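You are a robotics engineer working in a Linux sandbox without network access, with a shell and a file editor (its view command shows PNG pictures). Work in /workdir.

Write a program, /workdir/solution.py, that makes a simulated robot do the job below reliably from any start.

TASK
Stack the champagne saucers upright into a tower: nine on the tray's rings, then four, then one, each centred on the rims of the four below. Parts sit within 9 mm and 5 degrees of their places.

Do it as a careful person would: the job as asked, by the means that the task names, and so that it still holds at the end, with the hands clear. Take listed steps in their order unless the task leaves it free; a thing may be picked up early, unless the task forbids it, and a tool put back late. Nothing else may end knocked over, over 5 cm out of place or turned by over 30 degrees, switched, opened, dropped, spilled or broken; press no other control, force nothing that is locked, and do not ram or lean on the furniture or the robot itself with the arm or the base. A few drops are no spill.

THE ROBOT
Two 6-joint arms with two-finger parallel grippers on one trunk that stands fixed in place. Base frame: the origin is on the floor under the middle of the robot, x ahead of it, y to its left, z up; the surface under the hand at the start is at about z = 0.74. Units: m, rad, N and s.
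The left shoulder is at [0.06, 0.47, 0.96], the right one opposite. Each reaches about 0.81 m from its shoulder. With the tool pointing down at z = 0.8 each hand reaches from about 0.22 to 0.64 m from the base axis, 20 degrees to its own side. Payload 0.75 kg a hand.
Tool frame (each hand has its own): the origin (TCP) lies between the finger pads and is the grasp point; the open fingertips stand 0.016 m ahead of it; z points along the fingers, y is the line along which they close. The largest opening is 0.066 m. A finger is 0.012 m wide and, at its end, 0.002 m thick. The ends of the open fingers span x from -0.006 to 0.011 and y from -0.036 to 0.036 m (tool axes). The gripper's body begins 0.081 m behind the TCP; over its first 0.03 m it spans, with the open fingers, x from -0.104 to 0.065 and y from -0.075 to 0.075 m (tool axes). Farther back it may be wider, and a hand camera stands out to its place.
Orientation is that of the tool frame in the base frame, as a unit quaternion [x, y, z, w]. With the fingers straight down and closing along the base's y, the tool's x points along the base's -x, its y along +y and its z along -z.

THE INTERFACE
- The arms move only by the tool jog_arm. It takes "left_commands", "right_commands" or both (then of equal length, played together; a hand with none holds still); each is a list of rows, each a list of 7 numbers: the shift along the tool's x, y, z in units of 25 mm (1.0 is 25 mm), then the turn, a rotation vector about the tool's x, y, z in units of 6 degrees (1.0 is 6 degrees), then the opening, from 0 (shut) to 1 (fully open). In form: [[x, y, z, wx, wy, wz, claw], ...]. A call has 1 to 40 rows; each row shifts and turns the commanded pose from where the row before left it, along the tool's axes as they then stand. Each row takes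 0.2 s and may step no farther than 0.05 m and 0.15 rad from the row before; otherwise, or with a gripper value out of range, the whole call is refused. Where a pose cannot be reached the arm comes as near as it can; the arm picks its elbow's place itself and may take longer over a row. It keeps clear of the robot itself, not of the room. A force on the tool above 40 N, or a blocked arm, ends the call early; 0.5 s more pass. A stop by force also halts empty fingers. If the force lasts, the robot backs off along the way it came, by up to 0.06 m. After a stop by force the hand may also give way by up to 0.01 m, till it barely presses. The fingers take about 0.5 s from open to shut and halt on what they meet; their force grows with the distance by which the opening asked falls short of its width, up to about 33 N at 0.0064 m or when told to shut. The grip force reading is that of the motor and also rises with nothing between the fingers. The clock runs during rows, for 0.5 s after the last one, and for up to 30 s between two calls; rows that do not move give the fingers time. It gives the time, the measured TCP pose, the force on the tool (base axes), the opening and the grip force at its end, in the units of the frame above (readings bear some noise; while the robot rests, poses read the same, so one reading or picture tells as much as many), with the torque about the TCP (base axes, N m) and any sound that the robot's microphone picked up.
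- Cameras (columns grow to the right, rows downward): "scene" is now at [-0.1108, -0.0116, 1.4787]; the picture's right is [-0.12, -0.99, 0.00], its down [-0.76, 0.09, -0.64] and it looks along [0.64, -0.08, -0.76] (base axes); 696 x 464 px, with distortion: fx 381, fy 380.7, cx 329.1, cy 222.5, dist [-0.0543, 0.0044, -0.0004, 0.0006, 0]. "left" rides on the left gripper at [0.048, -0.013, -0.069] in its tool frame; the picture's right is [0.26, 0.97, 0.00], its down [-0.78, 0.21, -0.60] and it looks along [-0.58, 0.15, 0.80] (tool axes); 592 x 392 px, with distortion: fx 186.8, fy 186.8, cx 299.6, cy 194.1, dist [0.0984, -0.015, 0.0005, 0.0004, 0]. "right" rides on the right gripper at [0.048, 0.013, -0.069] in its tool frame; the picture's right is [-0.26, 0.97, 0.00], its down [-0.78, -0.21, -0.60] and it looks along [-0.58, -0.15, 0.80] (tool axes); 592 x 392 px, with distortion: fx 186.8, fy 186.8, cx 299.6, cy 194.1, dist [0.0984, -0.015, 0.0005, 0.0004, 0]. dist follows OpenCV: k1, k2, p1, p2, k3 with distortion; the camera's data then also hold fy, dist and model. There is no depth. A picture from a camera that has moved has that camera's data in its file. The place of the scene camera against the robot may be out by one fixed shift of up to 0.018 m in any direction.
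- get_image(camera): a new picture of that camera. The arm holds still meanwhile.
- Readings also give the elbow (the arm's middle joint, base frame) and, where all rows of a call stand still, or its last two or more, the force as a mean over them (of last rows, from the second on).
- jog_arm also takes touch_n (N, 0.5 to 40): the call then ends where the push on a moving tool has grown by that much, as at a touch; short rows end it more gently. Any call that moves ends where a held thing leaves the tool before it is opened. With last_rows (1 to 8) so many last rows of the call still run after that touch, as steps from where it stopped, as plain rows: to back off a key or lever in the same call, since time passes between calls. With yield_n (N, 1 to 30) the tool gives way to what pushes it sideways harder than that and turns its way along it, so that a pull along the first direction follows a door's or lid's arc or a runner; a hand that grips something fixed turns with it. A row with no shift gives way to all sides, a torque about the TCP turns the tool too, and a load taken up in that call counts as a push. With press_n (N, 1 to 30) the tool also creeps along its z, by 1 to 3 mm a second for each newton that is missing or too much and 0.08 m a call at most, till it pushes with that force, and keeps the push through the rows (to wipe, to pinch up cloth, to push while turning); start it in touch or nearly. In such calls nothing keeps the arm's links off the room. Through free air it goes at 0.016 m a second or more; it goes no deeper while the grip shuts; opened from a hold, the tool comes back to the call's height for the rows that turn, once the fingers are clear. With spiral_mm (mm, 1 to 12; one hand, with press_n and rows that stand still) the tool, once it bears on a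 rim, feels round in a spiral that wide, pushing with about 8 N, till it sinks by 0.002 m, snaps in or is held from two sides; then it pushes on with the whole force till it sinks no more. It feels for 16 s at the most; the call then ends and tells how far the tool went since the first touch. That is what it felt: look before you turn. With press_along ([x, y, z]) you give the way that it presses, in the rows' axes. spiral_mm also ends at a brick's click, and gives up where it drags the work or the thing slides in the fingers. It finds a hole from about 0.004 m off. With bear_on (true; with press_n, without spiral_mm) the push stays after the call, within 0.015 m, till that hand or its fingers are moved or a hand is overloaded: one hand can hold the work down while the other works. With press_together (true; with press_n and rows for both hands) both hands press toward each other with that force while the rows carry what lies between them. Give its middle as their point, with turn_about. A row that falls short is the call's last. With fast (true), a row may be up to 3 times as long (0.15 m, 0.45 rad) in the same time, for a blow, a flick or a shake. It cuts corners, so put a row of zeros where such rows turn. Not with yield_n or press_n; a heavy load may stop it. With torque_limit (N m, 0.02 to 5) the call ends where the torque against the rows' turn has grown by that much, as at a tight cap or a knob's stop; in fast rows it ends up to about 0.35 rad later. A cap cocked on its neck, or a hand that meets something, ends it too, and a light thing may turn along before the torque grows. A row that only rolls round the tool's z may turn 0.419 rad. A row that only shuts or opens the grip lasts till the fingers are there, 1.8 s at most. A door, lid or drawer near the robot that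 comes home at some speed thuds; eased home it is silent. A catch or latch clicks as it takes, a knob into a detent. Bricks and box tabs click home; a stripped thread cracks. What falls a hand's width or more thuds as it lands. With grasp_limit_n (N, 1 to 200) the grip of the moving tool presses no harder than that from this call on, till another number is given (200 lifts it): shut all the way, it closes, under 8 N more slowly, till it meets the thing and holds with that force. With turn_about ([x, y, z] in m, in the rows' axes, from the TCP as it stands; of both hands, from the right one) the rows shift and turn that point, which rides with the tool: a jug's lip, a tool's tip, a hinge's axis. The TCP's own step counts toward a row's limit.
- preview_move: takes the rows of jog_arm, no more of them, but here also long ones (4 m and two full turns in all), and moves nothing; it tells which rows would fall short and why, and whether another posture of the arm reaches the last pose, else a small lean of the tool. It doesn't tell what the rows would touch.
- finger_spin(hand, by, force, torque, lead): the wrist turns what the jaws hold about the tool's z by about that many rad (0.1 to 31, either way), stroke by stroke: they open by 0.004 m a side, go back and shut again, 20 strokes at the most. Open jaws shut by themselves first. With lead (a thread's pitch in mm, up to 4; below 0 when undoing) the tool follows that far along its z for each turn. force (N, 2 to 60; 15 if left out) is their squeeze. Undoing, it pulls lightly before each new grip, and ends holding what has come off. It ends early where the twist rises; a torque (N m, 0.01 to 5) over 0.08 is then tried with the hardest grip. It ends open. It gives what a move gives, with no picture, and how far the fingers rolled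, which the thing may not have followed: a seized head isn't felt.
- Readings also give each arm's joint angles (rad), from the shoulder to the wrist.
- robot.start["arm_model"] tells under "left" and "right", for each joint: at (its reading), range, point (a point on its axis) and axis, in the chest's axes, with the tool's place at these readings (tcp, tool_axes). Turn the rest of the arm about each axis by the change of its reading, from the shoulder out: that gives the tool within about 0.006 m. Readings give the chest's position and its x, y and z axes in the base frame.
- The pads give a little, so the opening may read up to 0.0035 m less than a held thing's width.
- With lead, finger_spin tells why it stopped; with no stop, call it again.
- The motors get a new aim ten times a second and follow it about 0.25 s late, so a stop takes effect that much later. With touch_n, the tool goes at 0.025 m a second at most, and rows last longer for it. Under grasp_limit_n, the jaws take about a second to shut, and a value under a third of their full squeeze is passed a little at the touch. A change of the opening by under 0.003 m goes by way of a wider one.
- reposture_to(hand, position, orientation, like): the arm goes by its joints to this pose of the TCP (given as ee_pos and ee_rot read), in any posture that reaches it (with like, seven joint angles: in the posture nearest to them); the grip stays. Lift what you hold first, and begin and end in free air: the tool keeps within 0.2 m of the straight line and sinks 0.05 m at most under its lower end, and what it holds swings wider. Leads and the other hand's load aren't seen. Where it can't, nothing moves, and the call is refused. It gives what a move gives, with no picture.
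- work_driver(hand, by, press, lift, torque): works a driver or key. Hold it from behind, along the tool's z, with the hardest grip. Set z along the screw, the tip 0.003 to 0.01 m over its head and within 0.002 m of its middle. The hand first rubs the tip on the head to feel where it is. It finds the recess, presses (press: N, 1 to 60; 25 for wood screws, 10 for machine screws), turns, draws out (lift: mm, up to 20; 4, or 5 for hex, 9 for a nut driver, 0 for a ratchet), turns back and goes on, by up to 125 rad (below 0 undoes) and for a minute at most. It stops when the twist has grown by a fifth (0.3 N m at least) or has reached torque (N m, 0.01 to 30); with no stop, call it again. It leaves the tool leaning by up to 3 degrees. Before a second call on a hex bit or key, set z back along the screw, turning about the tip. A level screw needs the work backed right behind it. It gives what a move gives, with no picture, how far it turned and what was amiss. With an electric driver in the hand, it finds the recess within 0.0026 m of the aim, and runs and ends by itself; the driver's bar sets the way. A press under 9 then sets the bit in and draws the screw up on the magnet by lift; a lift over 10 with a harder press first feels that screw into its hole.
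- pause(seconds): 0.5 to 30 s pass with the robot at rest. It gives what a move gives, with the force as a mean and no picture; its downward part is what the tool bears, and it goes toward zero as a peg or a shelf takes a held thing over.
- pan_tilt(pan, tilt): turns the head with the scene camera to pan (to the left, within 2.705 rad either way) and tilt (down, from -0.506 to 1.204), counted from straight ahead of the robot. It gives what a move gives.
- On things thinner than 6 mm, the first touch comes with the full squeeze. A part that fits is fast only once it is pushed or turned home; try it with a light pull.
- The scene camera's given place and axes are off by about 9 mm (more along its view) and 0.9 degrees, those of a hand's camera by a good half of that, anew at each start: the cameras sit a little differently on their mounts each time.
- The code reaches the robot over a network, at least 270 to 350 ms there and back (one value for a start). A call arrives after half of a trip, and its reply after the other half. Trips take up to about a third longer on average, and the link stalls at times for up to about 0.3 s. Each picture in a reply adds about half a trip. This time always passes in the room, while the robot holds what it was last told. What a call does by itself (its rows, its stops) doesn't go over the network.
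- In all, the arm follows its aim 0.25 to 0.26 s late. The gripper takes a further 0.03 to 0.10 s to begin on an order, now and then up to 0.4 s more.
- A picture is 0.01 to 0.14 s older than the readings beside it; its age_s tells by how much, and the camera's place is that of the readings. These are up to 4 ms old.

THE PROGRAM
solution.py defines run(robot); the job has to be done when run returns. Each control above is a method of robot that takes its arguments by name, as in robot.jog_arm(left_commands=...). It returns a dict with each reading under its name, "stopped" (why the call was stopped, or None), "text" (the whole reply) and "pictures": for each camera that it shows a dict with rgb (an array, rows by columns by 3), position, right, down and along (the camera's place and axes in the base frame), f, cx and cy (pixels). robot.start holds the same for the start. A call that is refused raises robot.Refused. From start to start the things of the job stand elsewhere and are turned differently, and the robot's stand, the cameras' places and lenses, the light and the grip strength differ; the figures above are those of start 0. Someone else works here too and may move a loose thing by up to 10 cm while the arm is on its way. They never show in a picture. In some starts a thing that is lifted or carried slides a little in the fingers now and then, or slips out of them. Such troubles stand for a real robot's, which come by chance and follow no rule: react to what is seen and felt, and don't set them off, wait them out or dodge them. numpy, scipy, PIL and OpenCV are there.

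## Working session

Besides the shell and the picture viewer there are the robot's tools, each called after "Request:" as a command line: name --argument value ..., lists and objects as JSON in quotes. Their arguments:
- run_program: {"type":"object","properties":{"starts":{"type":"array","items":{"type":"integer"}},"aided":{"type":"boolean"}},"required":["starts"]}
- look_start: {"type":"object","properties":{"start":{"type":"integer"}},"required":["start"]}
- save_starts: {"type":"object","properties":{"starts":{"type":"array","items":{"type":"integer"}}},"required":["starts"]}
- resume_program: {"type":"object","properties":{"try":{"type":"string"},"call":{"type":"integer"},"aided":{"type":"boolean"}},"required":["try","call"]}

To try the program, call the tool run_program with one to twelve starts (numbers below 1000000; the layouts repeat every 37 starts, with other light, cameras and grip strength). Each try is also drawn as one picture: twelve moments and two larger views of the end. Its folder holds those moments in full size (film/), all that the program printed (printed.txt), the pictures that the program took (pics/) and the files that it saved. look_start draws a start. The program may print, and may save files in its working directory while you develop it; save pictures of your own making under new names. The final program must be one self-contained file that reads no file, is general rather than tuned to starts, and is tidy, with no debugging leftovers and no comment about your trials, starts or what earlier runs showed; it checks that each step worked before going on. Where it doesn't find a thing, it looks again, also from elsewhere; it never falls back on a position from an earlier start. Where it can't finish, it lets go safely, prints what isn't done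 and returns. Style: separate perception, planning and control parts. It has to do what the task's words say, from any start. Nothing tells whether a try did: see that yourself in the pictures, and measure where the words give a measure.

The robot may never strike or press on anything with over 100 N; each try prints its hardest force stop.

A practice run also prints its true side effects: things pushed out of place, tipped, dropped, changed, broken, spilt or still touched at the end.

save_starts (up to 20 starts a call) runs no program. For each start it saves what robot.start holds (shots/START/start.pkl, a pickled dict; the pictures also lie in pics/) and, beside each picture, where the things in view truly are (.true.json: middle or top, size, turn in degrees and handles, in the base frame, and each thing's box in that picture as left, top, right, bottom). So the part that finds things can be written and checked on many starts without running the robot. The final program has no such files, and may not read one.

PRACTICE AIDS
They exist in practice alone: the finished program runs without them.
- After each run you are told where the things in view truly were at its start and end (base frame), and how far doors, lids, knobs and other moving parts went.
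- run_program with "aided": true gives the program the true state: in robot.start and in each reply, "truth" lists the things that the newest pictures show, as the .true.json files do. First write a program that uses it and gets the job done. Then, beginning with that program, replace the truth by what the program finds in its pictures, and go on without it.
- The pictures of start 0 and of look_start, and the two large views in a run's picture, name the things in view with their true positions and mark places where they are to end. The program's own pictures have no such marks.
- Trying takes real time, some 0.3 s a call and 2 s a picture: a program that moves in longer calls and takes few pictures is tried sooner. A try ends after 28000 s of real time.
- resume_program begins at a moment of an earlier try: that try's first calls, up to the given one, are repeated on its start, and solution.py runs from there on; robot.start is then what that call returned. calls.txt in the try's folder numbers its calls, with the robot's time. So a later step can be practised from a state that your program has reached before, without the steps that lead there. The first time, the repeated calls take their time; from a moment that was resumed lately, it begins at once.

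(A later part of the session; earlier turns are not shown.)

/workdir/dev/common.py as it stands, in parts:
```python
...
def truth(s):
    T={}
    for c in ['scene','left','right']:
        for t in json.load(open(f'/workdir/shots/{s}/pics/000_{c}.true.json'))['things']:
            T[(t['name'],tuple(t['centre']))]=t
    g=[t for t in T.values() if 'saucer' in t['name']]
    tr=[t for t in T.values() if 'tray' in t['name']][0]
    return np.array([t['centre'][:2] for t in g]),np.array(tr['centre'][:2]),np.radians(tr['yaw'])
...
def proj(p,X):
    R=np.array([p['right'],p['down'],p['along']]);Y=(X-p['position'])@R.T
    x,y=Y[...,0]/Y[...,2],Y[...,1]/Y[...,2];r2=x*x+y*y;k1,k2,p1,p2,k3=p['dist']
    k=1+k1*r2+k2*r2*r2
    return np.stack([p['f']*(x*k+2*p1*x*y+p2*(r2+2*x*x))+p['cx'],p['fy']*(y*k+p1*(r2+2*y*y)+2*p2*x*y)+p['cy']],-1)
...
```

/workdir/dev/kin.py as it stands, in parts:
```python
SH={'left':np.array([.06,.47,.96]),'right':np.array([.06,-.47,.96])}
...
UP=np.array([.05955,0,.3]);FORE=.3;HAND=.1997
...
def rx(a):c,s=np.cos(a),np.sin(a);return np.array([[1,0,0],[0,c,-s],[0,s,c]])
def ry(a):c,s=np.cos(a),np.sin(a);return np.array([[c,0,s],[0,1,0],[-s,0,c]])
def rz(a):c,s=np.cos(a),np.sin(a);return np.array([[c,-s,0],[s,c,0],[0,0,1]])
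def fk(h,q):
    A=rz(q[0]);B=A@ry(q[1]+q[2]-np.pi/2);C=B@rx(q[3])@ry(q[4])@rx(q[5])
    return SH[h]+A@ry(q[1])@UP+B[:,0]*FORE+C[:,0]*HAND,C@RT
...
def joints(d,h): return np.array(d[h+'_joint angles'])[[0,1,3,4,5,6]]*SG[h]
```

Request:
run_program --starts '[0,1,2]' --aided true

```text
start 0: the program crashed; ended at 85 s after 63 calls; force stops 0; side effects: none; picture: runs/006_start0/film.png
truly, at the start (base frame, m): tower tray middle [0.421, -0.043, 0.747], turned -91.0 degrees; champagne saucer middle [0.328, 0.165, 0.79], turned -87.0 degrees; champagne saucer middle [0.451, 0.186, 0.79], turned -80.0 degrees; champagne saucer middle [0.579, 0.185, 0.79], turned -113.0 degrees; champagne saucer middle [0.638, 0.008, 0.79], turned 102.0 degrees; champagne saucer middle [0.371, 0.307, 0.79], turned -60.0 degrees; champagne saucer middle [0.487, 0.305, 0.79], turned -98.0 degrees; champagne saucer middle [0.61, 0.309, 0.79], turned 85.0 degrees; champagne saucer middle [0.318, -0.273, 0.79], turned -87.0 degrees; champagne saucer middle [0.471, -0.268, 0.79], turned -101.0 degrees; champagne saucer middle [0.636, -0.264, 0.79], turned -98.0 degrees; champagne saucer middle [0.671, -0.119, 0.79], turned 131.0 degrees; champagne saucer middle [0.318, -0.395, 0.79], turned -86.0 degrees; champagne saucer middle [0.473, -0.386, 0.79], turned -94.0 degrees; champagne saucer middle [0.684, -0.397, 0.79], turned -92.0 degrees; light switch rocker middle [0.734, -0.35, 1.193], turned to 7.0 degrees (shut -7.0, open 7.0)
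truly, at the end (base frame, m): tower tray middle [0.421, -0.043, 0.747], turned -91.0 degrees; champagne saucer middle [0.328, 0.165, 0.79], turned -87.0 degrees; champagne saucer middle [0.451, 0.186, 0.79], turned -80.0 degrees; champagne saucer middle [0.579, 0.185, 0.79], turned -113.0 degrees; champagne saucer middle [0.638, 0.008, 0.79], turned 102.0 degrees; champagne saucer middle [0.371, 0.307, 0.79], turned -60.0 degrees; champagne saucer middle [0.487, 0.305, 0.79], turned -98.0 degrees; champagne saucer middle [0.61, 0.309, 0.79], turned 85.0 degrees; champagne saucer middle [0.318, -0.273, 0.79], turned -87.0 degrees; champagne saucer middle [0.471, -0.268, 0.79], turned -101.0 degrees; champagne saucer middle [0.636, -0.264, 0.79], turned -98.0 degrees; champagne saucer middle [0.671, -0.119, 0.79], turned 131.0 degrees; champagne saucer middle [0.318, -0.395, 0.79], turned -86.0 degrees; champagne saucer middle [0.473, -0.386, 0.79], turned -94.0 degrees; champagne saucer middle [0.684, -0.397, 0.79], turned -92.0 degrees
truly, parts that move: light switch rocker turns from -7 (shut) to 7 (open) degrees: 7 at the start, 7 to 7 on the way, 7 at the end
 err [ 2. 14.  2.  2.  9. -2.] None
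pic cal left real 1.8
go left 45.8 8 dq [-145. -943. 1261.  255. -719.    9.] err [ 4. 23.  0. -2.  9. -4.] None
pic cal left real 1.2
go left 48.2 4 dq [  71.  432. -443. -254.  109.   76.] err [-3.  5. 20.  3.  2. -4.] None
pic cal left real 1.8
go left 50.7 5 dq [ 351.  294. -561. -339.  506.  726.] err [ 2.  4. 24. 11. -2. -4.] None
pic cal left real 1.7
go left 53.5 6 dq [-394.  232. -236.  418.  -33.  147.] err [-4. 21. -8.  3. 16. -8.] None
pic cal left real 1.8
go left 57.7 13 dq [ 794. -428.  466. -545.  124.  291.] err [-2. 29.  1. 12.  3. -7.] None
pic cal left real 1.5
go left 60.9 8 dq [-360. -495.  967.  -26. -825.   80.] err [ 1. 29. -1.  5.  1. -7.] None
pic cal left real 2.0
go left 63.6 6 dq [-199.  578. -957.  440.  495.   10.] err [ 2.  4. 15.  2.  3. -8.] None
pic cal left real 1.4
go left 67.7 12 dq [-644. -159.  194.  891. -215.  358.] err [ -1.  29.  13.  -2.  -5. -13.] None
pic cal left real 1.7
go left 70.0 4 dq [ 144.   35.  219. -149. -195.   93.] err [ 2. 10. -9.  0. 10.  1.] None
pic cal left real 1.4
go left 72.3 4 dq [ 185.  -95. -122. -225.   79.  374.] err [ 1. 28. 22. -2. -6.  0.] None
pic cal left real 1.3
go left 74.6 4 dq [-142. -359.  536.   94. -387.   47.] err [ 7. 23.  8. -3. -1. -3.] None
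pic cal left real 1.8
go left 76.7 2 dq [  22.  139. -330. -163.  277.  218.] err [-1. 10. 17. -4. -2. -1.] None
pic cal left real 1.4
go left 79.7 7 dq [ 341.  672. -812. -297.  469.  314.] err [ -2.  -2.  42.   4. -13.  -5.] None
pic cal left real 1.8
go left 82.1 4 dq [-177. -176.  233.   54. -183.   73.] err [  4.  27.  27.  -3. -13.  -3.] None
pic cal left real 1.1
go left 84.5 4 dq [ 230.   44.   58. -157.  -35.   16.] err [ 1.  7. 11.  6. -4. -2.] None
pic cal left real 1.3
Traceback (most recent call last):
  File "solution.py", line 91, in run
    g.jmove(h,ik(h,np.array([T[0]-.03,T[1],.97]),tool(-45 if h=='left' else 45,10)),tag='go',claw=.4)
    ~~~~~~~^^^^^^^^^^^^^^^^^^^^^^^^^^^^^^^^^^^^^^^^^^^^^^^^^^^^^^^^^^^^^^^^^^^^^^^^^^^^^^^^^^^^^^^^^^
  File "solution.py", line 62, in jmove
    q0=ik(h,*s.cmd[h],m=-1);P=[fk(h,q0+(q-q0)*t) for t in np.linspace(0,1,21)]
                                        ~^~~
TypeError: unsupported operand type(s) for -: 'NoneType' and 'float'

start 1: the program crashed; ended at 232 s after 153 calls; force stops 0; side effects: none; picture: runs/006_start1/film.png
truly, at the start (base frame, m): tower tray middle [0.426, 0.067, 0.747], turned -91.0 degrees; champagne saucer middle [0.283, 0.284, 0.79], turned -90.0 degrees; champagne saucer middle [0.397, 0.28, 0.79], turned -90.0 degrees; champagne saucer middle [0.507, 0.282, 0.79], turned -90.0 degrees; champagne saucer middle [0.638, 0.273, 0.79], turned -91.0 degrees; champagne saucer middle [0.301, 0.414, 0.79], turned 174.0 degrees; champagne saucer middle [0.451, 0.4, 0.79], turned -77.0 degrees; champagne saucer middle [0.611, 0.398, 0.79], turned 34.0 degrees; champagne saucer middle [0.275, -0.146, 0.79], turned -85.0 degrees; champagne saucer middle [0.375,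 -0.164, 0.79], turned -89.0 degrees; champagne saucer middle [0.505, -0.198, 0.79], turned -80.0 degrees; champagne saucer middle [0.618, -0.149, 0.79], turned 171.0 degrees; champagne saucer middle [0.302, -0.292, 0.79], turned -52.0 degrees; champagne saucer middle [0.448, -0.308, 0.79], turned -97.0 degrees; champagne saucer middle [0.621, -0.293, 0.79], turned -162.0 degrees; light switch rocker middle [0.684, -0.25, 1.193], turned to 7.0 degrees (shut -7.0, open 7.0)
truly, at the end (base frame, m): tower tray middle [0.426, 0.067, 0.747], turned -91.0 degrees; champagne saucer middle [0.283, 0.284, 0.79], turned -90.0 degrees; champagne saucer middle [0.397, 0.28, 0.79], turned -90.0 degrees; champagne saucer middle [0.507, 0.282, 0.79], turned -90.0 degrees; champagne saucer middle [0.638, 0.273, 0.79], turned -91.0 degrees; champagne saucer middle [0.301, 0.414, 0.79], turned 174.0 degrees; champagne saucer middle [0.451, 0.4, 0.79], turned -77.0 degrees; champagne saucer middle [0.611, 0.398, 0.79], turned 34.0 degrees; champagne saucer middle [0.275, -0.146, 0.79], turned -85.0 degrees; champagne saucer middle [0.375, -0.164, 0.79], turned -89.0 degrees; champagne saucer middle [0.505, -0.198, 0.79], turned -80.0 degrees; champagne saucer middle [0.618, -0.149, 0.79], turned 171.0 degrees; champagne saucer middle [0.302, -0.292, 0.79], turned -52.0 degrees; champagne saucer middle [0.448, -0.308, 0.79], turned -97.0 degrees; champagne saucer middle [0.621, -0.293, 0.79], turned -162.0 degrees; light switch rocker middle [0.684, -0.25, 1.193], turned to 7.0 degrees (shut -7.0, open 7.0)
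truly, parts that move: light switch rocker turns from -7 (shut) to 7 (open) degrees: 7 at the start, 7 to 7 on the way, 7 at the end
 188.3 7 dq [ 339.  571. -626. -284.  179.  229.] err [ 0.  9. 19.  5. -0. -9.] None
pic cal right real 1.3
go right 191.1 5 dq [-154. -538.  799.  112. -467.  100.] err [ 6. 29.  2. -2.  6. -4.] None
pic cal right real 1.8
go right 193.8 5 dq [-142.  531. -802.  182.  535.   57.] err [  3.   8.  19.  -3.   1. -11.] None
pic cal right real 1.4
go right 196.3 4 dq [ 195. -190.   71. -237.  -65.   43.] err [-2. 39. -7.  2. 12. -9.] None
pic cal right real 1.2
go right 198.8 4 dq [ 121. -200.  524.  -56. -299.  286.] err [ -3.  33.  -2.   4.   6. -11.] None
pic cal right real 1.3
go right 201.2 4 dq [  23.  277. -570. -121.  337.   62.] err [-3. 11. 14.  2.  8. -3.] None
pic cal right real 2.0
go right 205.9 15 dq [-624. -154.  579. 1016. -246.  693.] err [ 1. 34.  2. -8.  4. -5.] None
pic cal right real 1.3
go right 207.9 2 dq [   8.  127. -247.  -98.  -11.  291.] err [ -5.   6.  21.  -2.   3. -10.] None
pic cal right real 1.4
go right 211.7 10 dq [  680.   385.  -668. -1061.   403.   239.] err [ 1.  4. 23. 13. -2. -6.] None
pic cal right real 1.2
go right 215.9 13 dq [-710. -455.  692. 1016. -332.  376.] err [ 0. 38. -3. -5.  6. -5.] None
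pic cal right real 1.3
go right 218.5 5 dq [ 404.  -22.    0. -468. -123.  110.] err [-0. 38.  3.  2.  9. -4.] None
pic cal right real 1.2
go right 221.0 4 dq [-186.  399. -522.  427.  233.   54.] err [ 1.  3. 29. -8. -6. -8.] None
pic cal right real 1.3
go right 224.9 11 dq [   72. -1145.  1408.  -122.  -776.    10.] err [-6. 23. -4.  4.  8. -7.] None
pic cal right real 1.9
go right 228.7 10 dq [  -17.  1188. -1563.  -184.  1029.   137.] err [ 2. 13. 13.  4.  2. -6.] None
pic cal right real 1.3
go right 231.1 4 dq [ -39. -406.  799.  113. -838.   28.] err [ 2. 39. -4. -5.  9. -5.] None
pic cal right real 1.4
Traceback (most recent call last):
  File "solution.py", line 91, in run
    g.jmove(h,ik(h,np.array([T[0]-.03,T[1],.97]),tool(-45 if h=='left' else 45,10)),tag='go',claw=.4)
    ~~~~~~~^^^^^^^^^^^^^^^^^^^^^^^^^^^^^^^^^^^^^^^^^^^^^^^^^^^^^^^^^^^^^^^^^^^^^^^^^^^^^^^^^^^^^^^^^^
  File "solution.py", line 62, in jmove
    q0=ik(h,*s.cmd[h],m=-1);P=[fk(h,q0+(q-q0)*t) for t in np.linspace(0,1,21)]
                                        ~^~~
TypeError: unsupported operand type(s) for -: 'NoneType' and 'float'

start 2: the program ran to its end; ended at 246 s after 183 calls; force stops 0; side effects: none; picture: runs/006_start2/film.png
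truly, at the start (base frame, m): tower tray middle [0.408, 0.012, 0.747], turned -92.0 degrees; champagne saucer middle [0.292, 0.229, 0.79], turned -86.0 degrees; champagne saucer middle [0.4, 0.231, 0.79], turned -80.0 degrees; champagne saucer middle [0.515, 0.229, 0.79], turned -91.0 degrees; champagne saucer middle [0.64, 0.177, 0.79], turned 101.0 degrees; champagne saucer middle [0.293, 0.362, 0.79], turned -100.0 degrees; champagne saucer middle [0.44, 0.352, 0.79], turned -77.0 degrees; champagne saucer middle [0.58, 0.362, 0.79], turned -17.0 degrees; champagne saucer middle [0.271, -0.209, 0.79], turned -88.0 degrees; champagne saucer middle [0.386, -0.219, 0.79], turned -95.0 degrees; champagne saucer middle [0.532, -0.221, 0.79], turned -101.0 degrees; champagne saucer middle [0.623, -0.06, 0.79], turned -86.0 degrees; champagne saucer middle [0.274, -0.324, 0.79], turned -112.0 degrees; champagne saucer middle [0.468, -0.352, 0.79], turned 119.0 degrees; champagne saucer middle [0.606, -0.344, 0.79], turned -138.0 degrees; light switch rocker middle [0.684, -0.3, 1.193], turned to 7.0 degrees (shut -7.0, open 7.0)
truly, at the end (base frame, m): tower tray middle [0.408, 0.012, 0.747], turned -92.0 degrees; champagne saucer middle [0.292, 0.229, 0.79], turned -86.0 degrees; champagne saucer middle [0.4, 0.231, 0.79], turned -80.0 degrees; champagne saucer middle [0.515, 0.229, 0.79], turned -91.0 degrees; champagne saucer middle [0.64, 0.177, 0.79], turned 101.0 degrees; champagne saucer middle [0.293, 0.362, 0.79], turned -100.0 degrees; champagne saucer middle [0.44, 0.352, 0.79], turned -77.0 degrees; champagne saucer middle [0.58, 0.362, 0.79], turned -17.0 degrees; champagne saucer middle [0.271, -0.209, 0.79], turned -88.0 degrees; champagne saucer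 middle [0.386, -0.219, 0.79], turned -95.0 degrees; champagne saucer middle [0.532, -0.221, 0.79], turned -101.0 degrees; champagne saucer middle [0.623, -0.06, 0.79], turned -86.0 degrees; champagne saucer middle [0.274, -0.324, 0.79], turned -112.0 degrees; champagne saucer middle [0.468, -0.352, 0.79], turned 119.0 degrees; champagne saucer middle [0.606, -0.344, 0.79], turned -138.0 degrees; light switch rocker middle [0.684, -0.3, 1.193], turned to 7.0 degrees (shut -7.0, open 7.0)
truly, parts that move: light switch rocker turns from -7 (shut) to 7 (open) degrees: 7 at the start, 7 to 7 on the way, 7 at the end
0.1 7 dq [ 348. -380.  695. -622. -454.   15.] err [-2. 39. -6.  7.  8. -4.] None
pic cal right real 1.2
go right 204.0 12 dq [-795. -283.  338. 1051. -112.  141.] err [ 2. 32.  0. -6.  6. -5.] None
pic cal right real 1.3
go right 206.8 7 dq [ 260. -799.  794. -102. -560.  158.] err [-12.  14.  -0.   5.  11. -13.] None
pic cal right real 1.3
go right 210.0 9 dq [  -4.  798. -644.  -78.   39.  170.] err [ 1.  5. 17.  1.  3. -7.] None
pic cal right real 2.1
go right 212.3 4 dq [  54.  277. -529. -186.  685.    2.] err [-6.  3. 23. -3. -8. -5.] None
pic cal right real 1.2
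go right 214.4 3 dq [ 164.   37. -149. -246. -141.  454.] err [ -2.  12.  11.   2.   7. -11.] None
pic cal right real 1.2
go right 219.7 20 dq [   70.   100.  -168.   -40.   209. -2590.] err [-7. 12. 10.  0.  6.  7.] None
small right 220.7 1 dq [ 14.  -7. -27.  13. -21. -17.] err [-7. 20. 25.  1.  2.  1.] None
pic cal2 right real 1.2
small right 222.2 1 dq [-25.   9. -25. -19.   7.  29.] err [ 3. 13. 31.  3. -5. -9.] None
pic cal2 right real 1.8
small right 223.7 1 dq [-29. -10.  -8. -23. -22.  16.] err [ -0.  23.  17.   5.   7. -11.] None
pic cal2 right real 1.3
small right 225.1 1 dq [-19.  28. -28.  24.  -7.  19.] err [ 4. 11. 13. -3.  5. -6.] None
pic cal2 right real 1.4
small right 226.5 1 dq [20. 23.  6.  5. -5.  7.] err [-6.  6.  9. -3.  0. -6.] None
pic cal2 right real 1.3
small right 228.0 1 dq [ 19. -16.   4. -17.  -7.   4.] err [-6. 22.  8.  3.  5. -3.] None
pic cal2 right real 1.2
small right 229.4 1 dq [ 21.   5. -19.  20. -19. -30.] err [-5. 16. 19. -1.  5.  2.] None
pic cal2 right real 1.2
small right 230.9 1 dq [-12.  18.  15. -25.  -6.  14.] err [ 7. -2. 21.  3. -7. -6.] None
pic cal2 right real 1.2
small right 232.3 1 dq [ 12. -13.  21.   9. -17.  12.] err [-7. 11. 17. -4. -5. -4.] None
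pic cal2 right real 1.2
small right 233.7 1 dq [-15.  10.   4.  20.  10.   4.] err [ 7.  4. 14. -3. -4. -3.] None
pic cal2 right real 1.2
small right 235.2 1 dq [ 12. -14.  23. -22.   8.  19.] err [-5. 18. -0.  3.  4. -6.] None
pic cal2 right real 1.2
small right 236.6 1 dq [-11.  29.  -9.  14.  -7.  19.] err [  4.  14.   7.  -1.  10. -10.] None
pic cal2 right real 1.2
small right 238.3 1 dq [ 30.  12. -23.  28. -24. -18.] err [-0.  9. 16. -3. -0.  4.] None
pic cal2 right real 1.2
small right 239.8 1 dq [-25.  22.  21. -22. -13. -29.] err [ 2.  2. 11.  5.  1.  2.] None
pic cal2 right real 1.2
go right 245.4 22 dq [ -768. -1220.   940.    31.   523.   -40.] err [ 7. 13.  1.  0. -4. -0.] None
```

```bash
cd /workdir; cat > dev/ringfit.py <<'EOF'
exec(open('/workdir/dev/common.py').read());exec(open('/workdir/dev/kin.py').read())
from scipy.ndimage import map_coordinates
PITCH=.086;RR=.0335;ZT=.744
def moved(p,x):
    q=dict(p);Q=Rot.from_rotvec(x[3:6]).as_matrix()
    q['position']=p['position']+x[:3]
    for k in('right','down','along'):q[k]=Q@p[k]
    return q
def gold(p):
    im=cv2.GaussianBlur(p['rgb'].astype(np.float32),(0,0),.7)
    return (im[...,0]+im[...,1])/2-im[...,2]
def ringpts(c,a,pitch=PITCH,rr=RR,n=36,z=ZT):
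    g=np.array([(i,j) for i in(-1,0,1) for j in(-1,0,1)])*pitch@rz(a)[:2,:2].T+c
    t=np.arange(n)*2*np.pi/n;u=np.stack([np.cos(t),np.sin(t),0*t],-1)
    X=np.c_[g,np.full(9,z)][:,None]+rr*u
    return X.reshape(-1,3),np.tile(u,(9,1))
def depth(p,X):return (X-p['position'])@p['along']
def coarse(p,c,a,G):
    s=.002;n=241;g=(np.arange(n)-120)*s
    X=np.stack(np.broadcast_arrays(c[0]+g[:,None],c[1]+g[None],ZT),-1)
    uv=proj(p,X).astype(np.float32);uv[(depth(p,X)<.4*np.linalg.norm(X-p['position'],axis=-1))]=-99
    im=cv2.remap(G,uv[...,0],uv[...,1],cv2.INTER_LINEAR)
    im=np.clip(im-cv2.morphologyEx(im,cv2.MORPH_OPEN,np.ones((5,5))),0,30);im=cv2.GaussianBlur(im,(0,0),1.5)
    best=None
    for da in np.radians(np.arange(-6,7,2)):
      for sc in(.94,.97,1,1.03,1.06):
        T=np.zeros((141,141),np.float32);P,_=ringpts(np.zeros(2),a+da,PITCH*sc,RR*sc,72);ij=np.round(P[:,:2]/s).astype(int)+70;T[ij[:,0],ij[:,1]]=1
        m=cv2.matchTemplate(im,T-T.mean(),cv2.TM_CCORR)[20:-20,20:-20];j=np.unravel_index(m.argmax(),m.shape)
        if best is None or m.max()>best[0]:best=(m.max(),(np.array(j)-30)*s,da,sc)
    return best
def fit(p,c,a,pitch=PITCH,rr=RR):
    G=gold(p);_,d,da,sc=coarse(p,c,a,G)
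    X,U=ringpts(c,a,pitch,rr);X2,_=ringpts(c+d,a+da,pitch*sc,rr*sc);tgt=proj(p,X2)
    ok=(depth(p,X2)>.45*np.linalg.norm(X2-p['position'],axis=-1))
    from scipy.optimize import least_squares
    x=least_squares(lambda x:np.r_[(proj(moved(p,x),X)-tgt)[ok].ravel(),x[:3]/.001,x[3:]/.005],np.zeros(6)).x
    W=np.diag(np.r_[[1/.015]*3,[1/.08]*3]**2)
    for w in(8,6,4,3,2,2):
        q=moved(p,x);uv=proj(q,X);t=proj(q,X+np.cross([0,0,1],U)*1e-4)-uv;N=np.c_[t[:,1],-t[:,0]];N/=np.linalg.norm(N,axis=1)[:,None]
        s=np.arange(-w-4,w+4.01,.25);P=uv[:,None]+N[:,None]*s[:,None]
        pr=map_coordinates(G,[P[...,1],P[...,0]],order=1,cval=np.nan);r=pr[:,16:-16]-np.maximum(pr[:,:-32],pr[:,32:]);v=ok&np.isfinite(pr).all(1)
        r2=np.nan_to_num(pr[:,16:-16]-(pr[:,:-32]+pr[:,32:])/2)
        from scipy.ndimage import gaussian_filter1d
        r2=gaussian_filter1d(r2,3,axis=1);k=r2.argmax(1);i=np.arange(len(k));v&=(np.nan_to_num(r)[i,k]>12)&(k>0)&(k<r.shape[1]-1);e=s[16:-16][k]
        J=np.stack([((proj(moved(p,x+1e-6*np.eye(6)[j]),X)-uv)*N).sum(1)/1e-6 for j in range(6)],1)[v];e=e[v];dx=np.zeros(6)
        for it in range(4):
            wt=1/(1+((e-J@dx)/(w/3))**2)/.5**2
            H=J.T@(J*wt[:,None])+W;dx=np.linalg.solve(H,J.T@(wt*e)-W@x)
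        x=x+dx
    return x,H,v.sum(),np.sqrt(np.mean((e-J@dx)**2)),(X[v],uv[v]+N[v]*e[:,None],N[v])
if __name__=='__main__':
    out={}
    for s in range(3):
        L=pickle.load(open(f'../runs/006_start{s}/log.pkl','rb'));_,c,a=truth(s);D=[]
        for prev,e in zip(L,L[1:]):
            if e[0] in('cal','cal2'):
                h=e[2];p=e[1]['pictures'][h];x,H,n,rms,obs=fit(p,c,a)
                D.append(dict(h=h,tag=e[0],q=joints(prev[1],h),qc=prev[3],q0=prev[4],d={k:v for k,v in prev[1].items() if k.startswith(h)},p={k:v for k,v in p.items() if k!='rgb'},x=x,H=H,n=n,rms=rms,obs=obs))
                if s==2 and len(D)%4==0:print(h,e[0],(x[:3]*1e3).round(1),np.degrees(x[3:]).round(1),n,'%.2f'%rms,D[-1]['q'].round(1))
        out[s]=D
    pickle.dump(out,open('cal.pkl','wb'))
EOF
cd dev; python3 ringfit.py; head -c 600 ../runs/006_start2/printed.txt
```

```text
left cal [-1.1  0.8  0. ] [ 0.5 -0.7  0.9] 280 0.55 [-0.6  0.7  0.9 -0.5  1.5 -2.2]
left cal [-1.4 -5.   1.2] [-0.2 -1.1  0.9] 220 0.59 [-1.1  0.8  0.8  0.3  1.6 -1.1]
left cal [-2.4 -2.1  1.2] [-0.4 -0.9  0.6] 272 0.56 [-1.   0.4  1.3  0.1  1.2 -0.9]
left cal [-2.1 -2.1  2. ] [ 0.1 -0.5  0.6] 287 0.45 [-0.8  0.2  1.7 -0.2  1.   0.3]
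left cal [-1.7  1.7  1.7] [-0.2 -0.5  0.6] 220 0.66 [-0.9  0.6  1.1 -0.1  1.3  1.1]
left cal [-4.3 -1.7  2.5] [-0.2 -1.2  0.8] 250 0.52 [-1.1  0.9  0.6  0.4  1.8  1.6]
left cal [-4.1  0.5  3.4] [-0.6 -0.5  0.3] 303 0.36 [-1.1 -0.2  2.1  0.4  0.6  2.4]
left cal2 [-1.8  0.6  1.4] [-0.6 -0.6  0.6] 230 0.61 [-1.   0.6  0.9  0.   1.4 -0.2]
left cal2 [-2.  -0.7  1.6] [-0.4 -0.7  0.7] 253 0.57 [-1.   0.5  1.   0.   1.4 -0.2]
left cal2 [-2.8 -3.6  1.8] [ 0.  -0.9  0.9] 275 0.51 [-0.9  0.5  1.   0.   1.5 -0.2]
left cal2 [-3.  -2.9  2. ] [-0.1 -0.9  0.9] 290 0.47 [-1.   0.5  1.   0.   1.5 -0.2]
right cal [-5.1  1.1 -9. ] [ 3.1  0.9 -3.2] 232 0.66 [ 1.3  0.8  0.8 -0.5  1.5 -1.6]
right cal [ -5.8   0.1 -10.8] [ 3.3  1.7 -2.9] 224 0.53 [ 1.2  0.4  1.7 -0.9  0.9 -1.3]
right cal [2.2 8.  1. ] [ 2.5  1.2 -4.3] 301 0.30 [ 0.7 -0.3  2.   0.3  1.  -0.5]
right cal [ 4.   7.9 -0.5] [ 2.9  0.7 -4.2] 302 0.40 [ 1.  -0.   1.9 -0.   0.9  0. ]
right cal [ 9.1  2.5 -4.1] [ 0.1 -0.2 -4.2] 225 0.48 [0.8 0.8 0.6 0.3 1.9 1. ]
right cal [ 5.3 -6.8 -4. ] [ 0.4 -0.3 -4. ] 164 0.69 [0.9 1.  0.4 0.2 1.8 1.9]
right cal [ 1.8 -8.3 -5.8] [ 1.3  1.9 -4.4] 305 0.53 [0.7 0.3 1.6 0.4 0.7 2.3]
right cal2 [ 6.5  9.2 -1.8] [ 2.1  0.2 -4.1] 201 0.57 [ 1.   0.7  0.7 -0.   1.5  0.2]
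right cal2 [ 5.7  9.4 -1.9] [ 2.2  0.1 -4.1] 178 0.70 [ 1.   0.8  0.7 -0.1  1.4  0.3]
right cal2 [ 5.1  7.8 -2.2] [ 2.4  0.  -4. ] 185 0.71 [ 1.   0.8  0.7 -0.   1.4  0.3]
right cal2 [ 6.5  9.4 -2. ] [ 2.   0.3 -4.2] 182 0.65 [ 1.   0.8  0.7 -0.   1.4  0.3]
time_s: 1.6
left_ee_pos: [0.2828, 0.4188, 1.1463]
left_ee_rot: [-0.002, 1.0, 0.001, -0.005]
left_contact_force: [3.0, -1.2, 1.7]
left_moment: [-0.01, -0.05, 0.08]
left_width: 0.066
left_grasp_force: 0 [ 0.0028 -0.0012 -0.0037]
time_s: 3.6
left_ee_pos: [0.2823, 0.4187, 1.146]
left_ee_rot: [-0.001, 1.0, 0.0, -0.006]
left_contact_force: [2.1, -0.4, 1.1]
left_moment: [0.02, -0.07, 0.08]
left_width: 0.066
left_grasp_force: 0.0
l [ 0.0026  0.002  -0.0034]
pic scene scene real 1.6
go left 8.6 18 dq [ -659.   -50.   635.  -133. -1311. -2619.] err [ 2. 15.  3.  4.  1.  4.] None
pic cal left real 1.8
go
```

```bash
cd /workdir/dev; cat > a2.py <<'EOF'
exec(open('/workdir/dev/ringfit.py').read().split("if __name__")[0])
from scipy.optimize import least_squares
C=pickle.load(open('cal.pkl','rb'))
def torques(h,q):
    A=rz(q[0]);B=A@ry(q[1]+q[2]-np.pi/2);B2=B@rx(q[3]);Cc=B2@ry(q[4]);D=Cc@rx(q[5])
    s=SH[h];e=s+A@ry(q[1])@UP;w=e+B[:,0]*FORE
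    masses=[(.79,s+A@ry(q[1])@[.02,0,.226]),(.32,e+B[:,0]*.106),(.41,e+B[:,0]*.25),(.115,w+Cc[:,0]*.047),(.42,w+D@[.11,0,.025]),(.17,w+D[:,0]*.16)]
    ax=[(np.array([0,0,1.]),s,0),(A[:,1],s,0),(A[:,1],e,1),(B[:,0],w,2),(B2[:,1],w,3),(Cc[:,0],w,4)]
    return np.array([sum(m*9.81*np.cross(c-o,[0,0,-1])@a for m,c in masses[k:]) for a,o,k in ax])
def run(s,h,mode):
    D=[d for d in C[s] if d['h']==h and d['n']>120 and d['rms']<.9]
    _,c,a=truth(s)
    for d in D:
        X,uv,N=d['obs'];X0,U=ringpts(c,a);idx=np.linalg.norm(X[:,None]-X0[None],axis=2).argmin(1);d['idx']=idx[::3];d['uv']=uv[::3];d['N']=N[::3]
        p=np.array(d['d'][h+'_ee_pos']);P=d['p'];Rc=np.array([P['right'],P['down'],P['along']]).T
        d['Rc']=Rc;d['tau']=torques(h,d['q']);d['T']=fk(h,d['q'])
        d['dir']=np.sign(d['qc']-d['q0'])
    def cam(d,x):
        dq=x[:6].copy()
        if mode>=1:dq+=x[16:22]*d['tau']
        if mode>=2:dq+=x[22:28]*np.tanh(d['tau']/.05)*[0,0,0,1,1,1]
        if mode>=3:dq+=x[28:34]*d['dir']
        p,R=fk(h,d['q']+dq);p0,R0=d['T'];P=dict(d['p'])
        P['position']=p+R@(R0.T@(P['position']-p0)+x[6:9]);Rc=R@Rot.from_rotvec(x[9:12]).as_matrix()@R0.T@d['Rc']
        P['right'],P['down'],P['along']=Rc.T;return P
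    sig=np.r_[[.05]*6,[.006]*3,[.01]*3,.002,.002,.005,.02,[.02]*6,[.02]*6,[.02]*6,.0005,.0005]
    def res(x):
        X,_=ringpts(c+x[34:36],a+x[15],PITCH+x[12],RR+x[13],z=ZT+x[14])
        return np.concatenate([((proj(cam(d,x),X[d['idx']])-d['uv'])*d['N']).sum(1) for d in D]+[x/sig*3])
    r=least_squares(res,np.zeros(36),x_scale=sig,loss='soft_l1',f_scale=.5,max_nfev=15);x=r.x
    E=[]
    for d in D:
        P=cam(d,x);Q=moved(d['p'],d['x']);E.append(np.r_[(P['position']-Q['position'])*1e3])
    print(s,h,mode,len(D),'rms %.2f'%np.sqrt(np.mean(r.fun**2)),'off',np.degrees(x[:6]).round(2),'cam',(x[6:9]*1e3).round(1),np.degrees(x[9:12]).round(2),'geo',(x[12:15]*1e3).round(2),np.degrees(x[15]).round(2),'sd',np.std(E,0).round(1))
    if mode>=1:print('     k',np.degrees(x[16:22]).round(2),'b',np.degrees(x[22:28]).round(2),'dir',np.degrees(x[28:34]).round(2))
for s,h in[(0,'left'),(1,'left'),(1,'right'),(2,'left'),(2,'right')]:
    for m in(0,1,3):run(s,h,m)
EOF
time python3 a2.py
```

```text
0 left 0 30 rms 0.18 off [ 0.51  0.07 -0.26 -1.    1.09 -0.54] cam [ 3.6 -0.8 -1.5] [ 0.4  -0.4  -0.01] geo [-0.59  0.55  0.66] 0.51 sd [1.1 1.5 0.4]
0 left 1 30 rms 0.18 off [ 0.51 -0.08 -0.34 -1.    1.08 -0.54] cam [ 3.6 -0.8 -1.4] [ 0.4  -0.4  -0.01] geo [-0.61  0.55  1.1 ] 0.51 sd [1.1 1.5 0.4]
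     k [ 0.    0.01  0.04  0.01 -0.06 -0.01] b [ 0.  0.  0.  0.  0. -0.] dir [-0.  0.  0.  0.  0.  0.]
0 left 3 30 rms 0.17 off [ 0.51 -0.14 -0.3  -1.    1.07 -0.52] cam [ 3.5 -0.9 -1.2] [ 0.39 -0.4  -0.01] geo [-0.62  0.54  1.08] 0.53 sd [1.2 1.5 0.4]
     k [ 0.    0.01  0.05  0.04 -0.01 -0.  ] b [-0.   -0.   -0.   -0.01 -0.03 -0.01] dir [-0.    0.    0.   -0.01  0.   -0.03]
1 left 0 44 rms 0.63 off [ 1.17 -0.3   0.07 -5.02 -0.68  1.39] cam [  4.9   2.4 -11.3] [ 0.23 -0.73 -0.01] geo [-0.49  0.62 -0.51] -0.39 sd [1.8 1.4 0.5]
1 left 1 44 rms 0.34 off [ 1.58 -1.49  0.48 -5.01 -0.73  1.37] cam [  4.7   2.4 -10.7] [ 0.21 -0.78  0.02] geo [-1.02  0.41  1.14] -0.01 sd [1.9 1.4 0.6]
     k [ 0.    0.09  0.11  0.31 -0.08 -0.02] b [-0. -0.  0.  0.  0.  0.] dir [-0.  0. -0.  0.  0. -0.]
1 left 3 44 rms 0.57 off [ 1.23 -0.5   0.36 -5.02 -0.66  1.37] cam [  5.    2.3 -11.8] [ 0.21 -0.74 -0.  ] geo [-0.53  0.6   0.77] -0.35 sd [1.7 1.3 0.6]
     k [ 0.    0.01 -0.06 -0.11 -0.07 -0.  ] b [ 0.    0.    0.    0.01  0.   -0.05] dir [ 0.    0.01  0.   -0.    0.    0.02]
1 right 0 30 rms 0.19 off [-0.3   0.19 -0.21  1.34  0.14  1.19] cam [-3.6 -6.4 -6.3] [0.   0.22 0.03] geo [-0.58  0.53  0.16] 0.22 sd [0.8 1.2 0.4]
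1 right 1 30 rms 0.19 off [-0.31  0.04  0.01  1.34  0.16  1.21] cam [-3.5 -6.4 -6.9] [-0.    0.22  0.03] geo [-0.58  0.53  1.5 ] 0.19 sd [0.8 1.2 0.4]
     k [-0.    0.01 -0.05 -0.1  -0.05  0.02] b [ 0. -0. -0.  0.  0.  0.] dir [-0.  0.  0.  0.  0.  0.]
1 right 3 30 rms 0.18 off [-0.31 -0.01  0.23  1.34  0.17  1.2 ] cam [-3.4 -6.5 -6.8] [-0.    0.21  0.03] geo [-0.56  0.54  1.67] 0.21 sd [0.8 1.2 0.4]
     k [ 0.    0.01 -0.11 -0.15  0.06  0.  ] b [ 0.    0.   -0.    0.02 -0.01  0.03] dir [-0.  0.  0.  0.  0. -0.]
2 left 0 44 rms 0.25 off [-0.6   0.14 -0.32  0.91 -0.33 -1.3 ] cam [-0.7 -0.9 -2.1] [ 0.09  0.06 -0.01] geo [-0.57  0.55  0.76] -0.14 sd [0.9 1.3 0.5]
2 left 1 44 rms 0.20 off [-0.54 -0.09 -0.24  0.9  -0.34 -1.28] cam [-0.7 -0.9 -1.9] [ 0.09  0.06 -0.01] geo [-0.62  0.53  1.  ] -0.09 sd [0.9 1.3 0.4]
     k [ 0.    0.02  0.02  0.08 -0.01 -0.01] b [-0. -0. -0.  0.  0.  0.] dir [-0.  0.  0.  0. -0. -0.]
2 left 3 44 rms 0.21 off [-0.57 -0.09 -0.26  0.91 -0.34 -1.3 ] cam [-0.7 -0.9 -2. ] [ 0.09  0.06 -0.01] geo [-0.61  0.54  1.1 ] -0.12 sd [0.9 1.3 0.4]
     k [-0.    0.01  0.02  0.06  0.02 -0.  ] b [ 0.   -0.   -0.   -0.   -0.01 -0.02] dir [-0.    0.   -0.   -0.   -0.01  0.01]
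2 right 0 44 rms 0.26 off [-0.27 -0.08  0.26  0.96 -1.22  3.72] cam [-7.3 -1.3  2.8] [ 0.05 -0.64  0.03] geo [-0.59  0.59  0.24] 0.19 sd [0.9 1.2 0.5]
2 right 1 44 rms 0.24 off [-0.31 -0.13  0.26  0.96 -1.21  3.72] cam [-7.3 -1.3  2.6] [ 0.05 -0.64  0.03] geo [-0.59  0.59  0.56] 0.15 sd [0.9 1.2 0.5]
     k [ 0.    0.    0.   -0.01 -0.05  0.04] b [ 0. -0.  0.  0.  0. -0.] dir [0. 0. 0. 0. 0. 0.]
2 right 3 44 rms 0.23 off [-0.33 -0.16  0.24  0.96 -1.2   3.7 ] cam [-7.3 -1.2  2.3] [ 0.05 -0.63  0.07] geo [-0.62  0.57  0.85] 0.12 sd [0.9 1.2 0.5]
     k [-0.    0.01  0.02 -0.02 -0.08  0.  ] b [ 0.    0.   -0.   -0.01 -0.01  0.04] dir [-0.  0. -0. -0. -0. -0.]
real	0m25.945s
user	0m42.976s
sys	0m0.528s
```

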